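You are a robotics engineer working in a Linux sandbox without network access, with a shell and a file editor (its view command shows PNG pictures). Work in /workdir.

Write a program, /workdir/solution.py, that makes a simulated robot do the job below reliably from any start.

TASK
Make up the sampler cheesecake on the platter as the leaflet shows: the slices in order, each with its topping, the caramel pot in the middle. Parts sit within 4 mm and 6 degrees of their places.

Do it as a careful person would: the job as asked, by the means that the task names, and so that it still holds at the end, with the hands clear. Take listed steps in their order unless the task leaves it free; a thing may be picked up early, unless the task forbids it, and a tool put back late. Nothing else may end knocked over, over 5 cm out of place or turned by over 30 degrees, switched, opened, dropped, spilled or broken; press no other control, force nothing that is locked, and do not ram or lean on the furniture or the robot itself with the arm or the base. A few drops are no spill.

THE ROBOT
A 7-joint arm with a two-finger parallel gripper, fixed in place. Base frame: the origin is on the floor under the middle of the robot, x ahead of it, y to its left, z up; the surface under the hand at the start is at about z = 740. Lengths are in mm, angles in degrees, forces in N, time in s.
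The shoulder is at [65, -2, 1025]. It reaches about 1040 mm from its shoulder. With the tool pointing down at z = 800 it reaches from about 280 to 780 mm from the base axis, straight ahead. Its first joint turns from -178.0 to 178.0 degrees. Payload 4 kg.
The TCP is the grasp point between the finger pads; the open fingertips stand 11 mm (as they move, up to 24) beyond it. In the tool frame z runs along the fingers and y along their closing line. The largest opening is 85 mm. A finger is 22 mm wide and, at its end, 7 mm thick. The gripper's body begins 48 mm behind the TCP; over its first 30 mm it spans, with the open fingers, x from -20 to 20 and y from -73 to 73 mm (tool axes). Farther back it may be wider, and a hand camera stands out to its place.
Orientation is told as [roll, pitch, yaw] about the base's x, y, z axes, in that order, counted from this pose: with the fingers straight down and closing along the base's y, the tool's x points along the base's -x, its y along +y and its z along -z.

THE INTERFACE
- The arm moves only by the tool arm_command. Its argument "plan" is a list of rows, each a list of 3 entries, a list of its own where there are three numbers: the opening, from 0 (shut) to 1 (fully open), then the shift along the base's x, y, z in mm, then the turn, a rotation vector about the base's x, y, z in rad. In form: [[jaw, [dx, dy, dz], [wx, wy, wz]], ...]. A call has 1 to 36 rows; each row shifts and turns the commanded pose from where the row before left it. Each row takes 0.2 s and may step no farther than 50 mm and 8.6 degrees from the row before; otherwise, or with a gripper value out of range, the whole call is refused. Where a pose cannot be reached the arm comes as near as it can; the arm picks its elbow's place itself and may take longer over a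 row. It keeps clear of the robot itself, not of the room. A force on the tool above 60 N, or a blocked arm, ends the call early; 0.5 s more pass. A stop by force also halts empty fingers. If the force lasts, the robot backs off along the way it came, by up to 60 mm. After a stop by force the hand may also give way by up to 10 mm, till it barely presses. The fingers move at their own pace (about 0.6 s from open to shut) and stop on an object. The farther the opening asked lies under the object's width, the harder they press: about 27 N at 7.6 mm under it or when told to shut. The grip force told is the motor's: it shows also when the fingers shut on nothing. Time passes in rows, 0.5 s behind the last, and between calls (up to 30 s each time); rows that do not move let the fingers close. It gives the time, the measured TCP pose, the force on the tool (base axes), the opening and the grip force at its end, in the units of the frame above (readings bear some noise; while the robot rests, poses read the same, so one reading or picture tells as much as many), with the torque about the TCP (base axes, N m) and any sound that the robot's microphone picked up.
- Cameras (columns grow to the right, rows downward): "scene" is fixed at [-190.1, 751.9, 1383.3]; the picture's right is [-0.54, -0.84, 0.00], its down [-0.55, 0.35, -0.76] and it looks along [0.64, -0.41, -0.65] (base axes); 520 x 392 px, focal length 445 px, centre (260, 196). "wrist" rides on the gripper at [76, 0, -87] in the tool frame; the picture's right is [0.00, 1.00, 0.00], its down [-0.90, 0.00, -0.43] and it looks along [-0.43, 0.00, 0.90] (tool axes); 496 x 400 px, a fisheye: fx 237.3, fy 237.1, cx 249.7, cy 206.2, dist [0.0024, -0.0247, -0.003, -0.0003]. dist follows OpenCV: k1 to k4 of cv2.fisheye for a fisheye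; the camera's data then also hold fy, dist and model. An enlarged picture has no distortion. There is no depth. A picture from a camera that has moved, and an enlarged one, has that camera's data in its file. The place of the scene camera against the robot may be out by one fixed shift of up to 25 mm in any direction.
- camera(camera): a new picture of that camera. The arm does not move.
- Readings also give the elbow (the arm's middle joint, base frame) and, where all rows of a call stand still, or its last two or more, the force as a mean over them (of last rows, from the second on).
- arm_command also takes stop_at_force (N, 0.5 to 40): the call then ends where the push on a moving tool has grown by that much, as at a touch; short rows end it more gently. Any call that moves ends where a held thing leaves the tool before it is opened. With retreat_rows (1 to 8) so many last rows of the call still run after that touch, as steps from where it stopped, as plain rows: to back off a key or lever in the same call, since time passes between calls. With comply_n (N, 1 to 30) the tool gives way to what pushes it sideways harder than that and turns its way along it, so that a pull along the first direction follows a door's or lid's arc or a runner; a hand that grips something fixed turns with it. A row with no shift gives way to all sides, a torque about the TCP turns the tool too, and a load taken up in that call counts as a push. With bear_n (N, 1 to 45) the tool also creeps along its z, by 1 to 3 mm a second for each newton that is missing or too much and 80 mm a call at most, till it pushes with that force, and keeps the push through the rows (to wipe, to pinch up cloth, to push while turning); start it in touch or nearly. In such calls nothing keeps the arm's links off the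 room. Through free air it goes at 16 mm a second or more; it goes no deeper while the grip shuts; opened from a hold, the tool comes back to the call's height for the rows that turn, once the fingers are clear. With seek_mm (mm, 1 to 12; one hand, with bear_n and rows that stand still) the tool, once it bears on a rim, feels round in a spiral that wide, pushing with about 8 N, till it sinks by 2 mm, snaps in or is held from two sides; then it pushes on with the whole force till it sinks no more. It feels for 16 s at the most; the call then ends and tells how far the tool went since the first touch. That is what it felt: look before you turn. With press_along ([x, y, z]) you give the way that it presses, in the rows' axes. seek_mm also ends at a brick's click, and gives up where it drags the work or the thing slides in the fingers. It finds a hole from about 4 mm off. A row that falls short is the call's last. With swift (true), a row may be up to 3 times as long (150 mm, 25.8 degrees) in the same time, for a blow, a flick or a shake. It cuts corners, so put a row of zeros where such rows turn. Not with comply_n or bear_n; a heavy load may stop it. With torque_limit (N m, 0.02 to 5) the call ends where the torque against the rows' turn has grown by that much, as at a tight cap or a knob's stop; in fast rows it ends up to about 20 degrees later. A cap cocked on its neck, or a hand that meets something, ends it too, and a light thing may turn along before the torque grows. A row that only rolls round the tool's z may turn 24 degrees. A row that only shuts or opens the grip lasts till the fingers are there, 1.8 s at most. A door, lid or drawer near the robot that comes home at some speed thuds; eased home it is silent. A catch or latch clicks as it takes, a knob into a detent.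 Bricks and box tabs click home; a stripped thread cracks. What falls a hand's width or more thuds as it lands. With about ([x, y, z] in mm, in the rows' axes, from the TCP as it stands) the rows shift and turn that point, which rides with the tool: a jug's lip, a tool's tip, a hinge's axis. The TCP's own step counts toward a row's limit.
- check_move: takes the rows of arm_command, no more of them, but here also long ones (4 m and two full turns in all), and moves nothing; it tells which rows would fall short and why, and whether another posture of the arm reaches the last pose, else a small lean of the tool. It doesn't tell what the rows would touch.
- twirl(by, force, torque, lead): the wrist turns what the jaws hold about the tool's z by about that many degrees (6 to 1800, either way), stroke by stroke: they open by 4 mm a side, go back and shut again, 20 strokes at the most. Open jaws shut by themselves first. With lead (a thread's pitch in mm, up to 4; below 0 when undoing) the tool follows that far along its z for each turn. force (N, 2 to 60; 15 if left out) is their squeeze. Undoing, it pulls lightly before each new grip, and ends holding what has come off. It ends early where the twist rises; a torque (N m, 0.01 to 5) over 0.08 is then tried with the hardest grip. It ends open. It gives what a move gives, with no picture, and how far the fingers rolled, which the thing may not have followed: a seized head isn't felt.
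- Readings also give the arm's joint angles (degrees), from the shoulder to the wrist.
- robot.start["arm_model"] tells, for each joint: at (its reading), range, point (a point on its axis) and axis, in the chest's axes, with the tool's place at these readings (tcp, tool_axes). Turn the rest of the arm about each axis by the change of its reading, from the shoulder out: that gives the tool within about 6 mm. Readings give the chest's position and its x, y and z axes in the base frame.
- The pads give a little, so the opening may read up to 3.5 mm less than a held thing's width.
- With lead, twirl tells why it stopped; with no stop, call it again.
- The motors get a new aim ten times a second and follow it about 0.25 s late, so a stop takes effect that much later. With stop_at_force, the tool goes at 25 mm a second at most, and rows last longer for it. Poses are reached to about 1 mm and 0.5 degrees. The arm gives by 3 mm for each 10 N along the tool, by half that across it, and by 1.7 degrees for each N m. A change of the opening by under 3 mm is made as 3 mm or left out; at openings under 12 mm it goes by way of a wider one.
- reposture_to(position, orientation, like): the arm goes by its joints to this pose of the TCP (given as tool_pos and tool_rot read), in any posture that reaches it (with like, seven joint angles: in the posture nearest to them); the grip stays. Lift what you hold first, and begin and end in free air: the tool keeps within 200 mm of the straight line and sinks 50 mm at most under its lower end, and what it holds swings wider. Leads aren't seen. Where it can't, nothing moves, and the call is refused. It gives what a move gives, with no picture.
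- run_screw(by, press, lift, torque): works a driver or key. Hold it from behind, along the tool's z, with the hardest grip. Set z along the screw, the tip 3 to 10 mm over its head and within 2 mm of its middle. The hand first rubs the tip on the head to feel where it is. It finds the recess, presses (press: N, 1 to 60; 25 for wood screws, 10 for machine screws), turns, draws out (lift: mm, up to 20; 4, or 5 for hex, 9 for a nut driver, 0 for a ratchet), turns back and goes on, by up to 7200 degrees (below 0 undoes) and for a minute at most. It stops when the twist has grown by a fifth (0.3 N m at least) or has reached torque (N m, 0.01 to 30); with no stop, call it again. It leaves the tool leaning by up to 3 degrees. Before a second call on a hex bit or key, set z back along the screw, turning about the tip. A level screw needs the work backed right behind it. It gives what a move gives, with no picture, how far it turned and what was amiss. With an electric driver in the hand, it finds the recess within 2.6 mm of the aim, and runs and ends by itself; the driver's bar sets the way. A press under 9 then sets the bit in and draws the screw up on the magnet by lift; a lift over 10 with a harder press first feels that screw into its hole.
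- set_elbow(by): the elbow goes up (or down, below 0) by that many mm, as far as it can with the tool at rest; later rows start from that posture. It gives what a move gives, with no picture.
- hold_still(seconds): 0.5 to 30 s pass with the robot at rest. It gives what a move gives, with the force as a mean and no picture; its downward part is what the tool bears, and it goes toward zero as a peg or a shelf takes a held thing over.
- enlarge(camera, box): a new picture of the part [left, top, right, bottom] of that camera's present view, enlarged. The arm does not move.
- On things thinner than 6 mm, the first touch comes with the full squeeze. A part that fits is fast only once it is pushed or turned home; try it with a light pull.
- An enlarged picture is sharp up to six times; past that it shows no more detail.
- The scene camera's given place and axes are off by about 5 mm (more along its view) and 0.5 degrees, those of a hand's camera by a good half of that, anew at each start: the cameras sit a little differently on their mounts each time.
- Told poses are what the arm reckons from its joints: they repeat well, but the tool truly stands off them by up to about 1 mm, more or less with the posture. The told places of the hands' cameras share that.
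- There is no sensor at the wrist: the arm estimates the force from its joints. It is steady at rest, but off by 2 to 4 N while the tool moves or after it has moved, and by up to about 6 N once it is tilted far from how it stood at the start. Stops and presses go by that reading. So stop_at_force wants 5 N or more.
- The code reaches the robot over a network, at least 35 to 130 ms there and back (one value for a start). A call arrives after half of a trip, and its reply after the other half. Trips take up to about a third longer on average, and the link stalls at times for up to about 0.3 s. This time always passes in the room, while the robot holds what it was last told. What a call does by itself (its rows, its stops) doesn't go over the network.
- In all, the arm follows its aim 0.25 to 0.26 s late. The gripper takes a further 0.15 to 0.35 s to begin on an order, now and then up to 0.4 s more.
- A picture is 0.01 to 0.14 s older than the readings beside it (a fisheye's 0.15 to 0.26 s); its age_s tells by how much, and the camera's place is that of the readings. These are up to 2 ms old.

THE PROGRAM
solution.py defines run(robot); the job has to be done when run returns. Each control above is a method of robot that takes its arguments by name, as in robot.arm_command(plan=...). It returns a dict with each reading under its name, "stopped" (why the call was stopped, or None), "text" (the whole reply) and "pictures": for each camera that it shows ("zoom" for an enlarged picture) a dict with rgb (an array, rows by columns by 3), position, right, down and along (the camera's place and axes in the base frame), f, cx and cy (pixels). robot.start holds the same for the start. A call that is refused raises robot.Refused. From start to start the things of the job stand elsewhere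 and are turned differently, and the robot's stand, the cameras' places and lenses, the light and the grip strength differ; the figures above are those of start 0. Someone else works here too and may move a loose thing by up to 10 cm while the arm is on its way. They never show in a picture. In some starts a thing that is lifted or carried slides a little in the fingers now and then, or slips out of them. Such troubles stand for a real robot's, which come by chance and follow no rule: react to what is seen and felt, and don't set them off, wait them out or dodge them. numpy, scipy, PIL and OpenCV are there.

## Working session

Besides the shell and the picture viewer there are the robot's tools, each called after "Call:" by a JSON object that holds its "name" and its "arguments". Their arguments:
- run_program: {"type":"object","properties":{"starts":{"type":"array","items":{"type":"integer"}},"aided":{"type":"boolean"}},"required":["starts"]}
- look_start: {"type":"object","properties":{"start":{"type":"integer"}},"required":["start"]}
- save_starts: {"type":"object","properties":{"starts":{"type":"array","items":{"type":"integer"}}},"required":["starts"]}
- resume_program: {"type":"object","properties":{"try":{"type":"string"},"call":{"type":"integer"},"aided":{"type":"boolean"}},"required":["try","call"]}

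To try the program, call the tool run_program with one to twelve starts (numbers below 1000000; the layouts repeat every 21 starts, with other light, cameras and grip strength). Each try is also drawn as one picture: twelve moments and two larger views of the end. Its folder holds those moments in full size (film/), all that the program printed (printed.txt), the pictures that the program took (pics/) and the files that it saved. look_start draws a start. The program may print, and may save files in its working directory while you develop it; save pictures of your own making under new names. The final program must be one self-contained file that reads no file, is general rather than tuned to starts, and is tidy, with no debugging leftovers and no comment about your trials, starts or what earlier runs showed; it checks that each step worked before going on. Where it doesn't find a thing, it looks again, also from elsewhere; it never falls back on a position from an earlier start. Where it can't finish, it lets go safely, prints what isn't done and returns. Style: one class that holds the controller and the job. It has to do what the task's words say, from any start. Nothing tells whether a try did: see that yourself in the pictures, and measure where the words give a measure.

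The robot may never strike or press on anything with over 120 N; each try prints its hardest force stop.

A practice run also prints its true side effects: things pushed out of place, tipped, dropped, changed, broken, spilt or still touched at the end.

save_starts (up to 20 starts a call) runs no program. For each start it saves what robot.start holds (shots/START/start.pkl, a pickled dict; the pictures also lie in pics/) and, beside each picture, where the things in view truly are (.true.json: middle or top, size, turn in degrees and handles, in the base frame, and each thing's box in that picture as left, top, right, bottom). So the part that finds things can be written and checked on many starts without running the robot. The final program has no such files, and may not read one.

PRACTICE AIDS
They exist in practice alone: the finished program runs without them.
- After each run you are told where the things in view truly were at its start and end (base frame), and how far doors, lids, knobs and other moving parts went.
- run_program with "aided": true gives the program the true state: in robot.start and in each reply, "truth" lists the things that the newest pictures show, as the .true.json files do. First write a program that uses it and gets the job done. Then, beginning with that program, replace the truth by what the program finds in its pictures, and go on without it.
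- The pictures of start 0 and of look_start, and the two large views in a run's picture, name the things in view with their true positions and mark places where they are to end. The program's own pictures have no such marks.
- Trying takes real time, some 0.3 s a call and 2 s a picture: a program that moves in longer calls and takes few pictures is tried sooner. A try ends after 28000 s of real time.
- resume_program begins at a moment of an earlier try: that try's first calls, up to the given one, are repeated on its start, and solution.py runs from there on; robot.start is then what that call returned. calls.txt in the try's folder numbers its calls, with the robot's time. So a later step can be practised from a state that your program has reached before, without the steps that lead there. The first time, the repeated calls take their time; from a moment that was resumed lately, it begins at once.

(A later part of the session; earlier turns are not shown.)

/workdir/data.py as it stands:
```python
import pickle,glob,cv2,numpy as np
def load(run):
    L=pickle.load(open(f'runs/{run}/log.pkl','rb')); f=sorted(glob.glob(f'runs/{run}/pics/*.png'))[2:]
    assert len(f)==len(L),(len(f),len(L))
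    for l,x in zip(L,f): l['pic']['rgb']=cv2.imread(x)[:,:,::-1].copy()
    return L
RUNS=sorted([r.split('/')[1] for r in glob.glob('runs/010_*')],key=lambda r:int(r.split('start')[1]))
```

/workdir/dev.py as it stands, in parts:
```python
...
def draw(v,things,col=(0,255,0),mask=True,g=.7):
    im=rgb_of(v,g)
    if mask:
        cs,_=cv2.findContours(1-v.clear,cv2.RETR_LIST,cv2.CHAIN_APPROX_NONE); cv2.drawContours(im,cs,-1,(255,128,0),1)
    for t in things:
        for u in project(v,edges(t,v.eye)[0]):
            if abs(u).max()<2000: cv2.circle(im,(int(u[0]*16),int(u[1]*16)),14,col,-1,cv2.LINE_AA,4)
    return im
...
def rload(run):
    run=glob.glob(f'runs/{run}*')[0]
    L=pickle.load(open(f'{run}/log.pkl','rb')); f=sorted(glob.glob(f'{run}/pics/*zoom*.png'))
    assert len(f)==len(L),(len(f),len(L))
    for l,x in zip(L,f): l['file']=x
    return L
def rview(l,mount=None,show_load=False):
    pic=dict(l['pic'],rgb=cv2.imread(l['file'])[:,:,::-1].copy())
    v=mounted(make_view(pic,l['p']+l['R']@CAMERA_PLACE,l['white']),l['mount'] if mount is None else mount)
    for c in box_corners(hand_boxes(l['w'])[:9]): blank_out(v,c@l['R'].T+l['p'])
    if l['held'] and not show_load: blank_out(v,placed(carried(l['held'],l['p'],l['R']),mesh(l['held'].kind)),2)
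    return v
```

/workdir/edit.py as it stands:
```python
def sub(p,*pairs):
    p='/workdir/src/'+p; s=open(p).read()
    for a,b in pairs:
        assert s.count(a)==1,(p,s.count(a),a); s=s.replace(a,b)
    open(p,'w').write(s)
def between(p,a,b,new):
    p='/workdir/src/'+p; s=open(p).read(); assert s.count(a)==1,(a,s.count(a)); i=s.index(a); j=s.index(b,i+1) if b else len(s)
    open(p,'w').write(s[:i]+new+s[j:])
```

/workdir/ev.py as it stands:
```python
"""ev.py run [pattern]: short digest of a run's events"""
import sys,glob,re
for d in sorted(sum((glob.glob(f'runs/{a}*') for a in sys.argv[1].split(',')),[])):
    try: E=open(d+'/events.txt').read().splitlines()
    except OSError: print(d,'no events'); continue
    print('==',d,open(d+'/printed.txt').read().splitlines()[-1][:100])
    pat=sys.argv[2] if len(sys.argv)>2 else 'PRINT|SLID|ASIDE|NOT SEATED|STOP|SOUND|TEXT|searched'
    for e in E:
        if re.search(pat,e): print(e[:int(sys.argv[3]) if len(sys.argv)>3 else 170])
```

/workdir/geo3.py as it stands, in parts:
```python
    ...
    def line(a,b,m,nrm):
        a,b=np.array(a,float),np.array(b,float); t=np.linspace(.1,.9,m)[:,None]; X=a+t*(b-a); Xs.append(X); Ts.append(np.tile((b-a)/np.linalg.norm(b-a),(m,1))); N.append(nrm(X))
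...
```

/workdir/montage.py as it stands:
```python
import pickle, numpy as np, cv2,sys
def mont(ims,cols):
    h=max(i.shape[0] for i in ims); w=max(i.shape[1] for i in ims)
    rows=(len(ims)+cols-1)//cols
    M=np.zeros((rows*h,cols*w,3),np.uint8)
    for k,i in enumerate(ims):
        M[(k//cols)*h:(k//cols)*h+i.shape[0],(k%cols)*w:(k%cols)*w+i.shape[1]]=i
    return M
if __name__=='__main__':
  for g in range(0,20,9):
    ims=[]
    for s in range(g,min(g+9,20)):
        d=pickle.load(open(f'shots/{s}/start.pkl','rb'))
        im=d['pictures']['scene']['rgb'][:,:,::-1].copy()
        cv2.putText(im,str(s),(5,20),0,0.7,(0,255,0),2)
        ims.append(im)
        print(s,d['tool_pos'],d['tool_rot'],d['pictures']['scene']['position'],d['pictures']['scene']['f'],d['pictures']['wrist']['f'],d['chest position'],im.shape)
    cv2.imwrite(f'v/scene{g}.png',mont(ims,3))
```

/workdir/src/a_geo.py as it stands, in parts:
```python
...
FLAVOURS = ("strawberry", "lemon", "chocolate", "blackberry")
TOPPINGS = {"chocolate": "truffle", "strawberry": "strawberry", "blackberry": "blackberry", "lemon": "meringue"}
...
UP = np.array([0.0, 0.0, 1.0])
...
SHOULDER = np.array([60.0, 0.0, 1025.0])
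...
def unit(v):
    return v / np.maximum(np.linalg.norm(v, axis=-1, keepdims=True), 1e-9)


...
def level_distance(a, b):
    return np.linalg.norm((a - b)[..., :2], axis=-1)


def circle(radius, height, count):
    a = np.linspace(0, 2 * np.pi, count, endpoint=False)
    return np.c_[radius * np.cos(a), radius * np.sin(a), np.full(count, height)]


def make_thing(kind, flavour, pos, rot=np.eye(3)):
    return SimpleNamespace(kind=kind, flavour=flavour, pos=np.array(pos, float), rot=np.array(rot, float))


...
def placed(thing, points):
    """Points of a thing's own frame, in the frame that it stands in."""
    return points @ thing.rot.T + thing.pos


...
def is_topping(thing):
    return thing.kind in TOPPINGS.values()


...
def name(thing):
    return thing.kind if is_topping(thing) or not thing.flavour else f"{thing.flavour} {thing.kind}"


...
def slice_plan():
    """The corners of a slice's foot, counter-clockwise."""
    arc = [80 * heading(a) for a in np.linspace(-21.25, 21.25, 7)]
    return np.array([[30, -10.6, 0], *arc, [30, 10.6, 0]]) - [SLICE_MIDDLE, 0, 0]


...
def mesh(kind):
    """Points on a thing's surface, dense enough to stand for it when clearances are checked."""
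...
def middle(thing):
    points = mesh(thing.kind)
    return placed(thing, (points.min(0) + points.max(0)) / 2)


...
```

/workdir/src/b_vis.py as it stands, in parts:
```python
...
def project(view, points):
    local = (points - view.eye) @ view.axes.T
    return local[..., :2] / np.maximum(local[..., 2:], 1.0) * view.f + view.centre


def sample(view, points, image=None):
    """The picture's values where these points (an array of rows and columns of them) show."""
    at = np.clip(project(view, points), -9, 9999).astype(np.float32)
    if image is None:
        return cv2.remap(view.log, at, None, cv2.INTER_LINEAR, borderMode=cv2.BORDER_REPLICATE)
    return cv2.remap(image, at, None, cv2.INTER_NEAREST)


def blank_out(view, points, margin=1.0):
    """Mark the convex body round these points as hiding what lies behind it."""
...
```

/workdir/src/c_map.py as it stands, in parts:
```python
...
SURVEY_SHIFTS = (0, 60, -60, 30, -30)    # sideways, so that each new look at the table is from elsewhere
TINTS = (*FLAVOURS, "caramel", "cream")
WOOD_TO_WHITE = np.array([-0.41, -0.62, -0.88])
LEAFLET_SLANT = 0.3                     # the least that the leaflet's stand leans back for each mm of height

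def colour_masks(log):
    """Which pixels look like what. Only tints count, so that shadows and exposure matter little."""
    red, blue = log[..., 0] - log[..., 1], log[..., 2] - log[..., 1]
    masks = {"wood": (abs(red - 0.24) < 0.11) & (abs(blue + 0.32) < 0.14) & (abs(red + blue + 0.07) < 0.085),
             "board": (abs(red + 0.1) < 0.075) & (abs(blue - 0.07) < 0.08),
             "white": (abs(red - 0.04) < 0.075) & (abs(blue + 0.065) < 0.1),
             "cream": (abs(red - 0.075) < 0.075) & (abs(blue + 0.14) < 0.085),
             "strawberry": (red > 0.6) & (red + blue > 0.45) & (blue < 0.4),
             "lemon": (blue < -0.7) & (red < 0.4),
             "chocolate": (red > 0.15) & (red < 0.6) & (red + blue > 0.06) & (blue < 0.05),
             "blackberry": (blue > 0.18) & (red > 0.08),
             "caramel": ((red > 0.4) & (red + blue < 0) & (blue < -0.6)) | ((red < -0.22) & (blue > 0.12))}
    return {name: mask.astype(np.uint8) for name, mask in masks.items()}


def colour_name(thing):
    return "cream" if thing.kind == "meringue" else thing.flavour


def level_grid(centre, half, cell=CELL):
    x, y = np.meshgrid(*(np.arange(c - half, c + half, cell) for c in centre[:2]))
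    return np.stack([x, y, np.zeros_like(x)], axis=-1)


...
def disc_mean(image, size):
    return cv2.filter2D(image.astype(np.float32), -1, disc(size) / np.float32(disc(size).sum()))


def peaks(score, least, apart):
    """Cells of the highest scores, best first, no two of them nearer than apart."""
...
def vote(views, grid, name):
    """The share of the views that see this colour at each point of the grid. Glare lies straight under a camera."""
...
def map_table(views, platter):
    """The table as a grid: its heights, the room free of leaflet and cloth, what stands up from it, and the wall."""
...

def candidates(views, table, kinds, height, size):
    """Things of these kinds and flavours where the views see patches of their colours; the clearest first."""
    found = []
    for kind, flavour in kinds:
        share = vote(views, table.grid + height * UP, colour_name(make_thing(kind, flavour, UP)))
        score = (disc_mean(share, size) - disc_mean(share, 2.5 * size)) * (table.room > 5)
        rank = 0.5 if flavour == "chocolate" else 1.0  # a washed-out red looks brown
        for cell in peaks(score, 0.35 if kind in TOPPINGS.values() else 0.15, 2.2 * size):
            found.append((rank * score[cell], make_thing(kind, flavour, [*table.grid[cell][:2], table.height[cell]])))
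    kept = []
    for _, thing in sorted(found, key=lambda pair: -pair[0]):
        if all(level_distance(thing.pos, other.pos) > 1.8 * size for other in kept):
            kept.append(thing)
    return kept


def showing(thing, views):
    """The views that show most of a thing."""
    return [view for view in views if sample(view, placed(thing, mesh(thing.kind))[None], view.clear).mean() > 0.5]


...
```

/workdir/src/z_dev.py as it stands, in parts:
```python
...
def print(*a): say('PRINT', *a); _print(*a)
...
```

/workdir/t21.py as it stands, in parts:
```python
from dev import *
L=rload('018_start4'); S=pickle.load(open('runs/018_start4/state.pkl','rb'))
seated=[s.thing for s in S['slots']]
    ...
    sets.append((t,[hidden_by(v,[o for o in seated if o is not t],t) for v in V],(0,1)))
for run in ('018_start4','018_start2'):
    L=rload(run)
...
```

```bash
cd /workdir && python3 ev.py 022 'PRINT|SLID|ASIDE|NOT SEATED|STOP|SOUND|searched|RAISED' 150 | grep -v "RAISED something\|ASIDE.*xx" | awk '!seen[substr($0,index($0,"]"))]++' | head -90; python3 ev.py 022_start0 TEXT | head -5
```

```text
== runs/022_start0 seated 17 pictures 213 real 869s cpu 103s
[153 p68 t265] confirm RAISED the strawberry slice isn't where it was
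[153 p68 t265] PRINT Looking again, as the strawberry slice isn't where it was.
[303 p115 t528] PRINT Looking again, as something stands beside the blackberry slice.
[345 p133 t606] STOP stopped in row 2: the held thing left the tool; the commanded pose is now the measured one [0.5, -0.2, -0.4] 58.5 0.1
[415 p153 t726]    goal ASIDE [239.4 498.4 754.7] tilt 16 polar [541.3 170.4] lean 32
[476 p173 t838] PRINT Looking again, as something stands beside the blackberry.
[511 p189 t889] searched cake 4
[600 p213 t1031] PRINT The cheesecake is made up.
== runs/022_start1 seated 13 pictures 235 real 887s cpu 96s
[609 p235 t1065] PRINT Not in place: blackberry, blackberry, meringue, meringue.
== runs/022_start13 seated 0 pictures 185 real 636s cpu 125s
[163 p68 t275] PRINT Looking again, as something stands beside the strawberry slice.
[434 p185 t790] PRINT Not in place: strawberry slice, strawberry slice, lemon slice, lemon slice, chocolate slice, chocolate slice, blackberry slice, 
== runs/022_start16 seated 12 pictures 394 real 1661s cpu 301s
[271 p114 t483] has_slid RAISED the strawberry slice is out of the fingers
[271 p114 t483] PRINT Looking again, as the strawberry slice is out of the fingers.
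[336 p141 t596]    in hand SLID a=0.55 49.5 2.3 d=[ 0.2 -0.2 -0.5] tilt 1/1 dyaw -0.2
[492 p191 t875]    goal ASIDE [318.5 500.4 763.4] tilt 104 polar [574.7 177.4] lean 2
[514 p197 t920]    goal ASIDE [318.5 500.4 763.4] tilt 105 polar [574.4 177.3] lean 2
[534 p203 t957]    goal ASIDE [318.5 500.4 763.2] tilt 103 polar [574.2 177.3] lean 1
[536 p204 t959]    in hand SLID a=0.84 20.8 2.1 d=[0.  0.4 1.4] tilt 103/104 
[557 p210 t998]    goal ASIDE [318.5 500.4 763.3] tilt 103 polar [574.1 177.3] lean 2
[559 p211 t1001]    in hand SLID a=0.83 20.8 1.7 d=[0.5 0.6 0.6] tilt 103/105 
[579 p217 t1038]    goal ASIDE [318.5 500.4 763.2] tilt 103 polar [574.3 177.2] lean 2
[597 p223 t1074]    goal ASIDE [318.5 500.4 763.3] tilt 103 polar [573.8 177.5] lean 2
[610 p227 t1094] PRINT Looking again, as the strawberry won't sit in its place.
[645 p243 t1147] searched cake 5
[653 p245 t1170]    goal ASIDE [318.5 500.5 763.3] tilt 103 polar [573.9 177.7] lean 1
[655 p246 t1173]    in hand SLID a=0.82 20.8 2.5 d=[0.3 0.6 1.6] tilt 103/104 
[677 p252 t1213]    goal ASIDE [318.5 500.5 763.3] tilt 104 polar [573.9 177.1] lean 2
[679 p253 t1216]    in hand SLID a=0.83 20.8 2.0 d=[0.  1.2 1.2] tilt 104/104 
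[698 p259 t1252]    goal ASIDE [318.5 500.5 763.3] tilt 104 polar [574.5 177.4] lean 2
[719 p265 t1290]    goal ASIDE [318.5 500.5 763.4] tilt 104 polar [574.9 177.5] lean 2
[742 p271 t1330]    goal ASIDE [318.5 500.5 763.3] tilt 104 polar [574.9 177.4] lean 1
[744 p272 t1333]    in hand SLID a=0.79 20.8 3.2 d=[0.7 1.8 1.6] tilt 104/105 
[744 p272 t1333]    goal ASIDE [318.5 500.5 763.3] tilt 104 polar [574.8 177.4] lean 1
[767 p278 t1373]    goal ASIDE [318.5 500.5 763.3] tilt 104 polar [574.6 177.3] lean 2
[769 p279 t1375]    in hand SLID a=0.77 20.8 2.6 d=[0.4 1.5 1.7] tilt 104/105 
[822 p301 t1464]    goal ASIDE [316.5 500.3 763.3] tilt 103 polar [572.8 177.6] lean 1
[843 p307 t1503]    goal ASIDE [316.6 500.3 763.3] tilt 104 polar [573.3 177. ] lean 2
[845 p308 t1505]    in hand SLID a=0.81 20.8 2.0 d=[0.4 1.2 1.1] tilt 104/104 
[864 p314 t1541]    goal ASIDE [316.5 500.3 763.3] tilt 103 polar [573.1 177.5] lean 1
[885 p320 t1579]    goal ASIDE [316.5 500.3 763.2] tilt 103 polar [573.3 177.1] lean 1
[887 p321 t1581]    in hand SLID a=0.80 20.8 2.4 d=[-0.1  1.2  1.7] tilt 103/104 
[909 p327 t1621]    goal ASIDE [316.5 500.3 763.2] tilt 103 polar [573.  177.3] lean 1
[911 p328 t1623]    in hand SLID a=0.83 20.8 2.2 d=[0.5 1.4 1.2] tilt 103/104 
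[931 p334 t1660]    goal ASIDE [316.5 500.3 763.3] tilt 103 polar [573.7 177.5] lean 1
[984 p356 t1749]    goal ASIDE [316.6 500.2 763.2] tilt 103 polar [572.5 177.1] lean 1
[986 p357 t1751]    in hand SLID a=0.80 20.8 2.5 d=[0.2 1.3 1.1] tilt 103/105 
[1007 p363 t1790]    goal ASIDE [316.6 500.2 763.3] tilt 103 polar [573.7 177.1] lean 2
[1033 p369 t1835]    goal ASIDE [316.6 500.2 763.2] tilt 103 polar [572.7 177. ] lean 1
[1035 p370 t1837]    in hand SLID a=0.79 20.8 2.2 d=[0.6 1.4 2. ] tilt 103/105 
[1057 p376 t1877]    goal ASIDE [316.5 500.1 762.9] tilt 101 polar [571.7 177.2] lean 2
[1059 p377 t1879]    in hand SLID a=0.83 20.8 2.1 d=[0.  1.2 1.6] tilt 101/104 
[1059 p377 t1879]    goal ASIDE [316.5 500.1 762.9] tilt 101 polar [571.8 177.2] lean 2
[1081 p383 t1920]    goal ASIDE [316.6 500.2 763.3] tilt 104 polar [572.8 177.2] lean 2
[1107 p389 t1965]    goal ASIDE [316.6 500.2 763.3] tilt 103 polar [573.  177.3] lean 2
[1109 p390 t1968]    in hand SLID a=0.81 20.8 3.0 d=[-0.2  1.3  1.3] tilt 103/105 
[1126 p394 t1993] PRINT Not in place: strawberry, blackberry, blackberry, meringue, meringue.
== runs/022_start3 seated 6 pictures 200 real 892s cpu 90s
[499 p200 t896] PRINT Not in place: blackberry slice, blackberry slice, caramel pot, truffle, truffle, strawberry, strawberry, blackberry, blackberry,
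== runs/022_start7 seated 1 pictures 174 real 656s cpu 175s
[167 p69 t299] PRINT Looking again, as no strawberry slice is to be seen.
[410 p174 t786] PRINT Not in place: strawberry slice, lemon slice, lemon slice, chocolate slice, chocolate slice, blackberry slice, blackberry slice, 
== runs/022_start0 seated 17 pictures 213 real 869s cpu 103s
```

```bash
cd /workdir && cat > t22.py <<'E'
from dev import *
import re
ims=[]
for run in ('022_start0','022_start1','022_start3','022_start13','022_start16'):
    L=rload(run+'/' if False else run) if run!='022_start1' else rload('022_start1/'[:-1])
    d=[x for x in glob.glob('runs/'+run)][0]
    L=pickle.load(open(f'{d}/log.pkl','rb')); f=sorted(glob.glob(f'{d}/pics/*zoom*.png'))
    for l,x in zip(L,f): l['file']=x
    P=[int(re.search(r' p(\d+)',e).group(1))-1 for e in open(d+'/events.txt') if 'check_landing RAISED' in e][:2]
    for p in P[:2 if run=='022_start0' else 1]:
        v=rview(L[p]); im=draw(v,[])
        m=sum(v.colours[t].astype(int)*(k+1) for k,t in enumerate(TINTS))
        cols=np.array([[0,0,0],[0,0,255],[0,255,255],[0,80,160],[255,0,160],[0,160,255],[255,255,255]]+[[128,128,128]]*20,'u1')
        ims.append(np.vstack([cv2.resize(im,(260,260)),cv2.resize(cols[m],(260,260))]))
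cv2.imwrite('v/a.png',np.hstack(ims))
E
sed -i "s|run=glob.glob(f'runs/{run}\*')\[0\]|run=sorted(glob.glob(f'runs/{run}*'))[0]|" dev.py; python3 t22.py 2>&1 | tail
```

```text
(no output)
```

View /workdir/v/a.png

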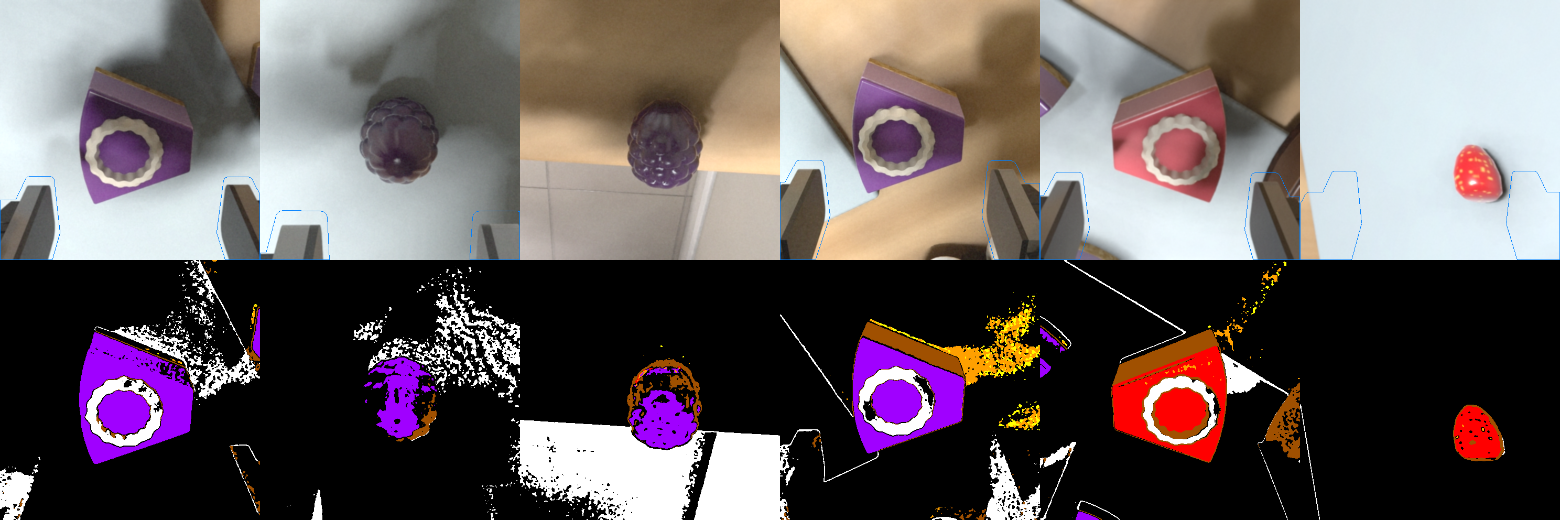

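```bash
cd /workdir && sed -i "s|f=sorted(glob.glob(f'{run}/pics/\*zoom\*.png'))|f=sorted(glob.glob(f'{run}/pics/*zoom*.png'),key=lambda x:int(os.path.basename(x).split('_')[0]))|" dev.py && grep -A14 "t46[0-9]\]" runs/022_start16/events.txt | cut -c1-170 | head -40; python3 - <<'E'
import ast
T=[ast.literal_eval(l) for l in open(f'/workdir/runs/022_start16/trace.txt')]
for t in T:
    if 262<=t[0]<=273: print(t[0],t[1],t[2],t[3],t[5],t[6],t[7],t[8])
E
head -30 runs/022_start7/events.txt | cut -c1-150; grep -h "grip" runs/022_start0/events.txt | cut -c1-150
```

```text
[261 p112 t465]    SEATED strawberry slice a=0.69 d=[-0.4  0.1 -0.4] tilt 0/0 dyaw -0.5 [-0.6 -0.   0. ] -0.5
[261 p112 t465] hold strawberry slice slant 0 pos [ 0.  -0.  34.1] polar [511.2 227.1] lean 0
[263 p113 t470]    confirm strawberry slice [-0.2 -0.4] -0.3 a=0.71 d=[-0.  -0.6 -0.3] tilt 0/0 dyaw -0.2
[265 p114 t473]    confirm strawberry slice [-0.1  0.4] 0.0 a=0.68 d=[-0.2 -0.1 -0.3] tilt 0/0 dyaw -0.2
[269 p114 t478]    grip 50.0 ['48.9:50.0/1.1', '48.5:49.5/2.5']
[270 p114 t480]    goal seat polar [512.2 180.2] lean 0
[271 p114 t483] has_slid RAISED the strawberry slice is out of the fingers
[271 p114 t483] PRINT Looking again, as the strawberry slice is out of the fingers.
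[280 p118 t496] platter [463.  321.8 740. ] d=[ 0.  -0.2  0.5] tilt 0/0 dyaw 0.0
[280 p118 t496]    SEATED strawberry slice a=0.70 d=[-0.7 -0.1 -0.4] tilt 0/0 dyaw -0.1 [-0.5 -0.5  0. ] -0.1
[304 p130 t538] inspect strawberry slice [347.8 417.8 749.9] tilt 0 z 750.0 0.71 d=[-0.   0.1 -0.3] tilt 0/0 dyaw 0.5
[310 p133 t551] inspect meringue [466.8 156.4 741.7] tilt 89 z 740.0 0.79 d=[-0.4 -0.5  0.6] tilt 89/90 
[310 p133 t551] survey 16 right -44.9 wall 497
[310 p133 t551] hold strawberry slice slant 0 pos [ 0.  -0.  34.1] polar [507.1 221. ] lean 0
[312 p134 t558]    confirm strawberry slice [0.1 0.1] 0.1 a=0.71 d=[ 0.1  0.2 -0.3] tilt 0/0 dyaw 0.7
[314 p135 t561]    confirm strawberry slice [-0.1  0.2] -0.2 a=0.68 d=[ 0.   0.4 -0.3] tilt 0/0 dyaw 0.5
262 469.6 [353.5, 418.7, 844.5] [-0.2, -0.1, -77.9] [0.7, 0.2, 1.7] 58.5 0.0 12
264 473.3 [352.3, 419.1, 783.3] [-0.2, -0.1, -78.4] [-0.8, 0.4, 0.3] 58.5 0.0 5
266 474.7 [353.0, 418.5, 784.1] [0.4, 0.3, -78.4] [-0.7, 1.0, 0.0] 58.5 0.1 3
267 475.9 [353.0, 418.5, 784.1] [0.4, 0.3, -78.4] [-0.6, 1.0, 0.2] 50.0 1.1 2
268 477.1 [353.0, 418.6, 784.1] [0.4, 0.3, -78.4] [-0.6, 1.0, 0.0] 53.5 0.0 2
269 478.2 [353.0, 418.6, 784.2] [0.4, 0.3, -78.3] [-0.7, 0.9, 0.1] 49.5 2.5 2
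270 480.2 [352.9, 418.3, 844.4] [0.2, 0.1, -78.3] [-0.7, 1.8, -1.3] 48.8 0.0 7
271 483.3 [423.8, 360.6, 846.7] [0.2, 0.4, -134.7] [-0.1, 0.9, 1.4] 48.8 0.0 12
272 484.7 [424.4, 360.8, 870.1] [0.2, 0.5, -134.7] [-0.7, -0.8, 0.6] 48.8 0.0 4
273 487.4 [382.8, 258.3, 1038.2] [0.1, 24.7, -141.6] [1.5, -0.5, 1.5] 48.8 0.1 11
[23 p7 t42] calibrated [477.1 334.9 740. ] [ 0.7 -1.8 -1. ] [-0.  -0.4 -0.4] d=[ 1.1 -0.1  0.5] tilt 0/0 dyaw 0.5
[51 p19 t88] inspect caramel pot [764.9 104.1 739.6] tilt 11 z 740.0 0.83 no truth
[57 p22 t101] inspect blackberry slice [323.2 577.  750.1] tilt 0 z 750.0 0.75 d=[ 0.6  0.6 -0.3] tilt 0/0 dyaw 0.1
[63 p25 t111] inspect blackberry slice [340.5 444.8 750.1] tilt 0 z 750.0 0.79 d=[ 0.   1.  -0.3] tilt 0/0 dyaw -0.2
[69 p28 t122] inspect lemon slice [260.8 639.7 741.1] tilt 0 z 740.0 0.81 d=[ 0.5  0.9 -0.3] tilt 0/0 dyaw -0.3
[75 p31 t132] inspect strawberry slice [461.  553.1 750.1] tilt 0 z 750.0 0.73 d=[ 0.6  0.9 -0.3] tilt 0/0 dyaw -0.6
[81 p34 t144] inspect lemon slice [198.8 448.  750.4] tilt 0 z 750.0 0.81 d=[ 0.5  1.1 -0.4] tilt 0/0 dyaw -0.4
[87 p37 t155] inspect chocolate slice [381.2 691.4 747.7] None 0.53 
[93 p40 t175] inspect chocolate slice [244.5 354.3 749.3] tilt 0 z 750.0 0.74 d=[-0.1  0.6 -0.3] tilt 0/0 dyaw -0.8
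[99 p43 t190] inspect meringue [604.1 187.8 747.9] tilt 0 z 750.0 0.76 d=[1.3 0.1 0. ] tilt 0/0 
[105 p46 t200] inspect blackberry [631.3  39.7 748.9] tilt 0 z 750.0 0.73 d=[0.9 0.1 0.5] tilt 0/0 
[113 p49 t211] inspect blackberry [711.8  57.3 739. ] tilt 0 z 740.0 0.77 d=[80.8 17.7 -9.5] tilt 0/0 
[119 p52 t221] inspect strawberry [768.5 237.  749.5] tilt 0 z 750.0 0.85 d=[ 0.7 -0.3  0.5] tilt 0/0 
[127 p55 t231] inspect meringue [619.3 -18.  739.1] tilt 0 z 740.0 0.75 d=[ 0.5 -0.6  0. ] tilt 0/0 
[133 p58 t242] inspect strawberry [762.5 313.6 749.9] tilt 0 z 750.0 0.87 d=[1.2 0.3 0.5] tilt 0/0 
[143 p61 t255] inspect truffle [663.5 111.2 749.4] tilt 0 z 750.0 0.76 d=[ 0.7 -0.4 -0.4] tilt 0/0 
[149 p64 t264] inspect truffle [457.4 193.5 740.5] tilt 99 z 740.0 0.76 d=[ 1.3 -0.4  0.4] tilt 99/103 
[149 p64 t264] survey 15 right -45.0 wall 506
[149 p64 t264] hold strawberry slice slant 6 pos [ 2.4  0.  34. ] polar [681.7  21.4] lean 6
[153 p65 t276]    confirm strawberry slice [-0.2  0.4] 0.4 a=0.79 d=[ 0.4  1.2 -0.3] tilt 0/0 dyaw -0.2
[155 p66 t279]    confirm strawberry slice [ 0.3 -0. ] -0.1 a=0.70 d=[ 0.8  1.2 -0.3] tilt 0/0 dyaw -0.3
[158 p66 t283]    grip 50.0 ['48.9:49.6/1.4', '48.5:49.6/3.1']
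[159 p66 t285]    goal seat polar [541.4 188.5] lean 6
[161 p67 t292]    in hand  a=0.77 49.6 2.5 d=[-0.2  0.3 -0.2] tilt 0/0 dyaw 0.5
[162 p68 t292]    confirm platter [-0.2 -0. ] 0.0 a=0.76 d=[ 0.9 -0.1  0.5] tilt 0/0 dyaw 0.5
[167 p69 t299]    SEATED strawberry slice a=0.68 d=[ 0.9  0.2 -0.4] tilt 0/0 dyaw -0.3 [-0.6 -0.   0. ] 0.2
[167 p69 t299] PRINT Looking again, as no strawberry slice is to be seen.
[176 p73 t312] platter [476.9 334.9 740. ] d=[ 0.9 -0.1  0.5] tilt 0/0 dyaw 0.5
[176 p73 t312]    SEATED strawberry slice a=0.69 d=[ 0.8  0.  -0.4] tilt 0/0 dyaw -0.1 [-0.7 -0.3  0. ] 0.4
[206 p85 t362] inspect chocolate slice [380.1 690.3 750.1] None 0.52 
[201 p86 t355]    grip 50.0 ['48.9:49.9/1.6', '48.5:49.5/2.4']
[217 p91 t385]    grip 50.0 ['48.9:49.5/2.3']
[236 p96 t414]    grip 50.0 ['48.9:49.9/0.6', '48.5:49.5/1.9', '48.2:49.5/2.8']
[259 p101 t454]    grip 50.0 ['48.9:49.9/0.9', '48.5:49.5/1.3', '48.2:49.5/2.3']
[275 p106 t481]    grip 50.0 ['48.9:49.9/1.4', '48.5:49.5/2.3']
[289 p111 t505]    grip 50.0 ['48.9:49.5/2.7']
[347 p133 t609]    grip 50.0 ['48.9:49.9/0.8', '48.5:49.5/1.9', '48.2:58.5/0.1', '48.7:49.5/2.6']
[366 p138 t640]    grip 50.0 ['48.9:49.9/0.7', '48.5:49.5/1.7', '48.2:49.5/3.0']
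[382 p143 t668]    grip 55.0 ['51.5:54.2/16.2']
[398 p148 t696]    grip 21.0 ['19.9:20.7/1.9', '19.5:20.7/2.3']
[414 p153 t724]    grip 21.0 ['19.9:20.7/2.4']
[432 p159 t761]    grip 21.0 ['19.9:20.7/2.5']
[451 p164 t792]    grip 21.0 ['19.9:20.7/2.9']
[465 p169 t817]    grip 21.0 ['19.9:20.7/3.0']
[522 p191 t909]    grip 21.0 ['19.9:20.3/0.9', '19.5:20.3/0.6', '19.2:19.9/1.9', '18.8:19.9/2.6']
[539 p196 t938]    grip 21.0 ['19.9:20.3/0.7', '19.5:20.3/2.5']
[558 p201 t967]    grip 21.0 ['19.9:19.9/0.2', '19.3:19.9/1.8', '18.9:19.9/2.3']
[580 p206 t1001]    grip 21.0 ['19.9:20.3/1.0', '19.5:20.3/1.4', '19.2:19.9/2.0']
```

```bash
cd /workdir && cat > t23.py <<'E'
from dev import *
L=rload('022_start7')
cols=np.array([[0,0,0],[0,0,255],[0,255,255],[0,80,160],[255,0,160],[0,160,255],[255,255,255]]+[[128,128,128]]*20,'u1')
def tint(v): return cols[sum(v.colours[t].astype(int)*(k+1) for k,t in enumerate(TINTS))]
ims=[]
for p in (11,12,34,35,36):
    v=rview(L[p]); im=draw(v,[]); m=tint(v)
    if p<20:
        c=project(v,np.array([410,675,770.])); im,m=(cv2.getRectSubPix(x,(220,220),tuple(map(float,c))) for x in (im,m))
    ims.append(np.vstack([cv2.resize(im,(300,300)),cv2.resize(m,(300,300))]))
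cv2.imwrite('v/a.png',np.hstack(ims))
print([(t['name'],t['centre'],t.get('tilt')) for t in L[35]['truth']])
E
python3 t23.py 2>&1 | tail | cut -c1-600
```

```text
[('ribbed platter', [476.0, 335.0, 748.0], 0), ('strawberry cheesecake slice', [460.0, 552.0, 771.0], 0), ('lemon cheesecake slice', [198.0, 446.0, 771.0], 0), ('chocolate cheesecake slice', [440.0, 646.0, 769.0], 17), ('blackberry cheesecake slice', [340.0, 444.0, 771.0], 0), ('strawberry cheesecake slice', [386.0, 703.0, 767.0], 26), ('lemon cheesecake slice', [259.0, 640.0, 761.0], 0), ('chocolate cheesecake slice', [244.0, 353.0, 771.0], 0), ('blackberry cheesecake slice', [322.0, 576.0, 771.0], 0), ('strawberry', [760.0, 313.0, 763.0], 0), ('meringue', [602.0, 188.0, 763.0], 0), ('truffle
```

View /workdir/v/a.png

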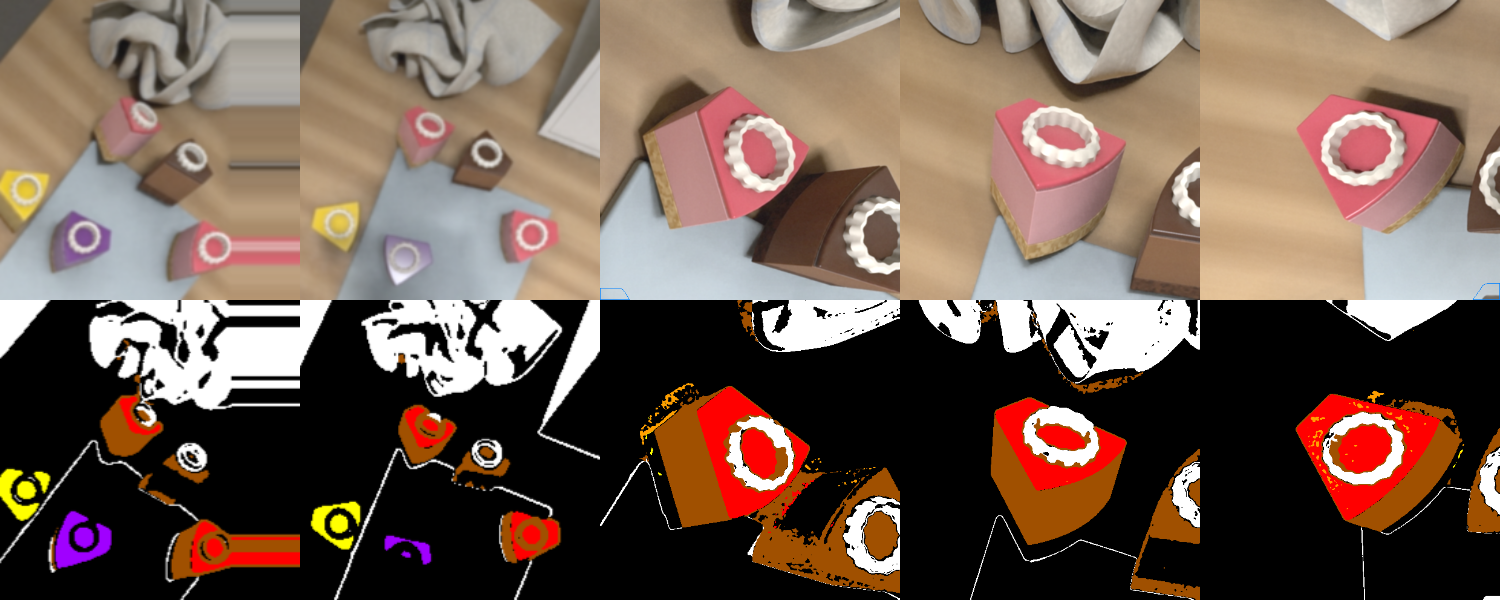

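```bash
cd /workdir && cat > t24.py <<'E'
from dev import *
D={}
for run in ['022_start0','022_start1','022_start3','022_start7','022_start13','022_start16','018_start2','018_start4']:
    d='runs/'+run
    L=pickle.load(open(f'{d}/log.pkl','rb')); f=sorted(glob.glob(f'{d}/pics/*zoom*.png'),key=lambda x:int(os.path.basename(x).split('_')[0]))
    for l,x in zip(L,f): l['file']=x
    k=next(i for i,l in enumerate(L) if l['tag'].endswith('take')); things=L[k]['loose']; pl=L[k]['platter']
    ex=[]
    for i in range(7,k):
        v=rview(L[i]); far='survey' in L[i]['tag'] and 'inspect' not in L[i]['tag']
        if not far and i%3: continue
        w=v.log[(v.colours['wood']>0)&(v.clear>0)]
        if len(w)>2000: ex.append(np.median(w[:,1]))
        for t in things:
            if t.kind=='slice':
                plan=slice_plan(); top=np.vstack([plan*.85+[0,0,34.5]])
                e=(v.eye-t.pos)@t.rot; a=plan; b=np.roll(plan,-1,0); n=np.cross(unit(b-a),UP); m=(a+b)/2+[0,0,21]
                side=m[np.sum(n*unit(e-m),1)>0.35]
                G={t.flavour+' top':top,t.flavour+' side':side}
            elif t.kind=='pot': G={'pot':circle(15,42.5,8)}
            else: G={t.kind:circle(4,13,6)}
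            for g,p in G.items():
                if len(p)==0: continue
                p=placed(t,p)[None]; ok=sample(v,p,v.clear)[0]>0
                D.setdefault(g,[]).append(sample(v,p)[0][ok])
        g=level_grid(pl.pos,330,25.).reshape(-1,3)+750*UP
        ok=level_distance(g,pl.pos)>110
        ok&=level_distance(g,SHOULDER)>430
        for t in things: ok&=level_distance(g,t.pos)>(55 if not is_topping(t) else 22)
        p=g[ok][None]; ok=sample(v,p,v.clear)[0]>0
        D.setdefault('ground',[]).append(sample(v,p)[0][ok])
    print(run,'wood green',np.percentile(ex,[0,10,50,90,100]))
D={k:np.vstack(x) for k,x in D.items()}
pickle.dump(D,open('cols.pkl','wb'))
C={'ground':(170,170,170),'strawberry top':(0,0,255),'strawberry side':(200,130,255),'chocolate top':(0,60,120),'chocolate side':(0,0,0),'truffle':(0,160,0),'lemon top':(0,220,220),'lemon side':(0,150,150),'blackberry top':(255,0,120),'blackberry side':(255,150,0),'strawberry':(0,100,255),'blackberry':(120,0,60),'meringue':(255,255,0),'pot':(0,255,150)}
im=np.full((750,1500,3),255,'u1')
for k,c in C.items():
    x=D[k]; x=x[np.random.permutation(len(x))[:4000 if k=='ground' else 500]]
    r,b=x[:,0]-x[:,1],x[:,2]-x[:,1]
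    for u,v_,l in zip(r,b,x[:,1]):
        cv2.circle(im,(int(150+u*500),int(300-v_*400)),1,c,-1)
        if abs(v_+.1)<.3: cv2.circle(im,(int(900+u*500),int(100-l*170)),1,c,-1)
for u in np.arange(-.2,1.2,.2):
    for o in (150,900): cv2.putText(im,f'{u:.1f}',(int(o+u*500)-10,745),0,.4,(0,0,0)); cv2.line(im,(int(o+u*500),725),(int(o+u*500),735),(0,0,0))
for u in np.arange(-1,.8,.2): cv2.putText(im,f'{u:.1f}',(0,int(304-u*400)),0,.4,(0,0,0))
for u in np.arange(-3.5,.6,.5): cv2.putText(im,f'{u:.1f}',(760,int(104-u*170)),0,.4,(0,0,0))
for i,(k,c) in enumerate(C.items()): cv2.putText(im,k,(600,15+14*i),0,.45,c)
cv2.imwrite('v/a.png',im)
E
python3 t24.py 2>&1 | tail | cut -c1-300
```

```text
022_start0 wood green [-0.96 -0.9  -0.79 -0.68 -0.61]
022_start1 wood green [-0.98 -0.93 -0.76 -0.63 -0.49]
022_start3 wood green [-1.02 -0.94 -0.75 -0.51 -0.46]
022_start7 wood green [-1.13 -1.08 -1.01 -0.76 -0.71]
022_start13 wood green [-1.32 -0.93 -0.8  -0.64 -0.61]
022_start16 wood green [-0.99 -0.84 -0.73 -0.6  -0.46]
018_start2 wood green [-0.92 -0.88 -0.68 -0.56 -0.48]
018_start4 wood green [-1.11 -1.02 -0.9  -0.7  -0.69]
```

View /workdir/v/a.png

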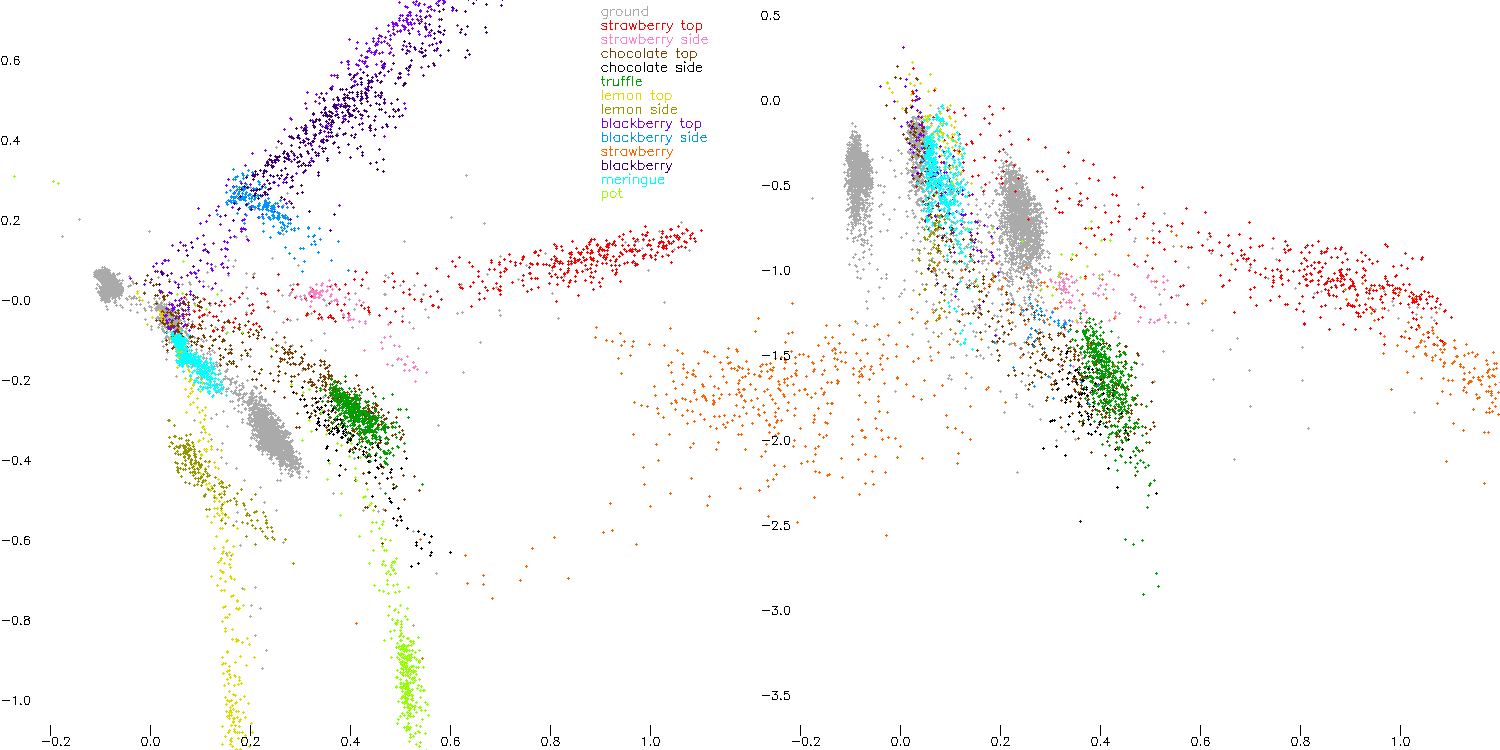

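```bash
cd /workdir && python3 - <<'E'
from edit import *
between('c_map.py','def colour_masks','def colour_name','''def colour_masks(log):
    """Which pixels look like what. Mostly tints count, so that shadows and exposure matter little."""
    red, blue = log[..., 0] - log[..., 1], log[..., 2] - log[..., 1]
    hue, depth = np.degrees(np.arctan2(blue, red)), np.hypot(red, blue)
    masks = {"wood": (abs(red - 0.24) < 0.11) & (abs(blue + 0.32) < 0.14) & (abs(red + blue + 0.07) < 0.085),
             "board": (abs(red + 0.1) < 0.075) & (abs(blue - 0.07) < 0.08),
             "white": (abs(red - 0.04) < 0.075) & (abs(blue + 0.065) < 0.1),
             "cream": (abs(red - 0.075) < 0.075) & (abs(blue + 0.14) < 0.085),
             "strawberry": (hue < 18) & ((hue > -19) & (depth > 0.28) | (hue > -40) & (depth > 0.85)),
             "lemon": (abs(hue + 80) < 12) & (depth > 0.35),
             "chocolate": (abs(hue + 33) < 14) & (abs(depth - 0.5) < 0.3) & (log[..., 1] < -1),
             "blackberry": (abs(hue - 48) < 26) & (depth > 0.2),
             "caramel": (abs(hue + 61) < 7) & (depth > 0.85) | (red < -0.22) & (blue > 0.12)}
    return {name: mask.astype(np.uint8) for name, mask in masks.items()}


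''')
between('c_map.py','def candidates','def showing','''def candidates(views, table, kinds, height, size):
    """Things of these kinds and flavours where the views see patches of their colours; the clearest first."""
    found = []
    for kind, flavour in kinds:
        share = vote(views, table.grid + height * UP, colour_name(make_thing(kind, flavour, UP)))
        score = (disc_mean(share, size) - disc_mean(share, 2.5 * size)) * (table.room > 5)
        for cell in peaks(score, 0.25 if kind in TOPPINGS.values() else 0.12, 2.2 * size):
            found.append((score[cell], make_thing(kind, flavour, [*table.grid[cell][:2], table.height[cell]])))
    return [thing for _, thing in sorted(found, key=lambda pair: -pair[0])]


''')
sub('c_map.py',('''TINTS = (*FLAVOURS, "caramel", "cream")\n''',''))
E
cat >> dev.py <<'E'
TINTS=(*FLAVOURS,'caramel','cream')
def rload(run):
    d='runs/'+run
    L=pickle.load(open(f'{d}/log.pkl','rb')); f=sorted(glob.glob(f'{d}/pics/*zoom*.png'),key=lambda x:int(os.path.basename(x).split('_')[0]))
    assert len(f)==len(L),(len(f),len(L))
    for l,x in zip(L,f): l['file']=x
    return L
COLS=np.array([[0,0,0],[0,0,255],[0,255,255],[0,80,160],[255,0,160],[0,160,255],[255,255,255]]+[[128,128,128]]*20,'u1')
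def tint(v): return COLS[sum(v.colours[t].astype(int)*(k+1) for k,t in enumerate(TINTS))]
def grid_save(ims,n,size=None,path='v/a.png'):
    if size: ims=[cv2.resize(i,(size,size)) for i in ims]
    ims=ims+[ims[0]*0]*(-len(ims)%n)
    cv2.imwrite(path,np.vstack([np.hstack(ims[k:k+n]) for k in range(0,len(ims),n)]))
E
cat > t25.py <<'E'
from dev import *
for run in sys.argv[1:]:
    L=rload(run); k=next(i for i,l in enumerate(L) if l['tag'].endswith('take')); things=L[k]['loose']; pl=L[k]['platter']
    V=[rview(l) for l in L[:k] if l['tag'].endswith('survey')][:9]
    T=map_table(V,pl); print(run,len(things))
    for small,h,s in ((False,35,24),(True,16,8)):
        kinds=[('slice',f) for f in FLAVOURS]+[('pot','caramel')] if not small else [(k,f) for f,k in TOPPINGS.items()]
        if small:
            for v,t in product(V,[pl]+[t for t in things if not is_topping(t)]): blank_out(v,placed(t,mesh(t.kind)),3)
        out=[]
        for kind,fl in kinds:
            share = vote(V, T.grid + h * UP, colour_name(make_thing(kind, fl, UP)))
            score = (disc_mean(share, s) - disc_mean(share, 2.5 * s)) * (T.room > 5)
            o=[]
            for c in peaks(score,.25 if small else .1,2.2*s):
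                p=T.grid[c]; near=[t for t in things if level_distance(middle(t),p)<(18 if small else 25)]
                o.append(f'{score[c]:.2f}'+('' if near and (near[0].kind,near[0].flavour)==(kind,fl) else f'({name(near[0])[:6]})' if near else f'@{p[0]:.0f},{p[1]:.0f}'))
            out.append((kind if small else fl)[:5]+' '+' '.join(o[:5])+(f'+{len(o)-5}' if len(o)>5 else ''))
        print('   ',' | '.join(out))
E
python3 t25.py 022_start0 022_start1 022_start3 022_start7 022_start13 022_start16 018_start2 018_start4 2>&1 | cut -c1-260
```

```text
022_start0 16
    straw 0.63@282,609 0.54 0.18(strawb) 0.17(strawb) | lemon 0.63 0.62 | choco 0.56 0.50 0.17(truffl) 0.16@558,625 0.13(truffl) | black 0.49 0.48 0.14(blackb) 0.12@580,605 0.12(blackb) | caram 0.44
    truff 0.71 0.64 | straw 0.67 0.66 0.37@292,599 0.31@264,609 | black 0.71 0.68 | merin 0.67 0.52 0.42@386,785 0.39@344,831 0.33@496,687+5
022_start1 16
    straw 0.63 0.58@349,571 0.22(strawb) 0.16(strawb) | lemon 0.62 0.59 | choco 0.46 0.35 0.14@625,583 0.14(truffl) 0.14(truffl) | black 0.56 0.52 0.15(blackb) 0.13(blackb) 0.13@643,565 | caram 0.51
    truff 0.73 0.72 0.46@221,381 0.28@239,605 | straw 0.67 0.60 0.36@345,555 0.29@365,575 | black 0.70 0.69 | merin 0.70 0.62 0.32@379,793 0.32@407,773 0.29@455,739+7
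022_start3 16
    straw 0.62@591,179 0.60 0.18(strawb) 0.17(strawb) 0.11@977,-343 | lemon 0.64 0.64 | choco 0.56 0.33 0.15(truffl) 0.15@797,-23 0.13(truffl) | black 0.55 0.39 0.17(blackb) 0.13@791,-57 0.11(blackb) | caram 0.51
    truff 0.72 0.70 | straw 0.65 0.63 0.41@589,165 0.30@989,-345 0.27@583,181+1 | black 0.69 0.67 0.26@1003,37 | merin 0.73 0.43 0.40@779,231 0.33@809,61 0.32@781,293+5
022_start7 14
    straw 0.64@387,693 0.60@457,551 0.24(strawb) 0.24(strawb) | lemon 0.59 0.56 0.10@747,465 | choco 0.62@433,639 0.40 0.17(truffl) 0.16@597,601 0.15(truffl)+1 | black 0.58 0.57 0.15@621,581 0.14(blackb) 0.11(blackb) | caram 0.58 0.10@715,121
    truff 0.72 0.63 0.39@415,645 0.37@445,625 0.29@267,255+1 | straw 0.58 0.58 0.43@445,541 0.34@403,691 0.31@377,719+6 | black 0.71 0.69 | merin 0.74 0.65 0.38@381,795 0.33@407,779 0.31@457,741+1
022_start13 16
    straw 0.60@299,656 0.60 0.21(strawb) 0.21(strawb) | lemon 0.60 0.57 | choco 0.51 0.40 0.14@591,670 0.13(truffl) 0.12(truffl) | black 0.48 0.47 0.13@617,648 | caram 0.31
    truff 0.71 0.66 | straw 0.63 0.62 0.41@293,644 0.28@315,672 0.27@283,674 | black 0.57 0.56 | merin 0.68 0.59 0.40@423,818 0.31@837,464 0.30@457,810+4
022_start16 16
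    straw 0.58 0.57@353,418 0.21(strawb) 0.16(strawb) | lemon 0.62 0.56 | choco 0.55 0.38 0.15@597,506 0.14(truffl) 0.13(truffl) | black 0.47 0.45 0.12@627,484 | caram 0.41
    truff 0.71 0.71 | straw 0.67 0.61 0.38@343,402 0.26@335,430 0.25@369,420 | black 0.66 0.66 0.32@799,666 | merin 0.72 0.60 0.40@387,714 0.38@657,460 0.38@691,438+15
018_start2 16
    straw 0.59 0.57@320,503 0.20(strawb) 0.18(strawb) | lemon 0.57 0.57 | choco 0.48 0.34 0.14(truffl) 0.13@608,555 0.10(truffl) | black 0.52 0.51 0.13@628,527 0.13(blackb) 0.13(blackb) | caram 0.54
    truff 0.71 0.70 | straw 0.67 0.62 0.33@330,491 | black 0.70 0.69 | merin 0.74 0.65 0.35@428,677 0.29@380,723 0.27@454,671+1
018_start4 16
    straw 0.64 0.59@202,653 0.21(strawb) 0.17(strawb) | lemon 0.61 0.51 | choco 0.57 0.28 0.15@560,643 0.13(truffl) 0.13(truffl)+1 | black 0.57 0.53 0.15@570,625 0.13(blackb) 0.13(blackb) | caram 0.53
    truff 0.73 0.69 0.26@216,633 | straw 0.67 0.61 0.44@214,643 0.37@188,659 0.28@222,693+1 | black 0.71 0.71 | merin 0.73 0.66 0.40@308,795 0.34@352,749 0.32@334,777+2
```

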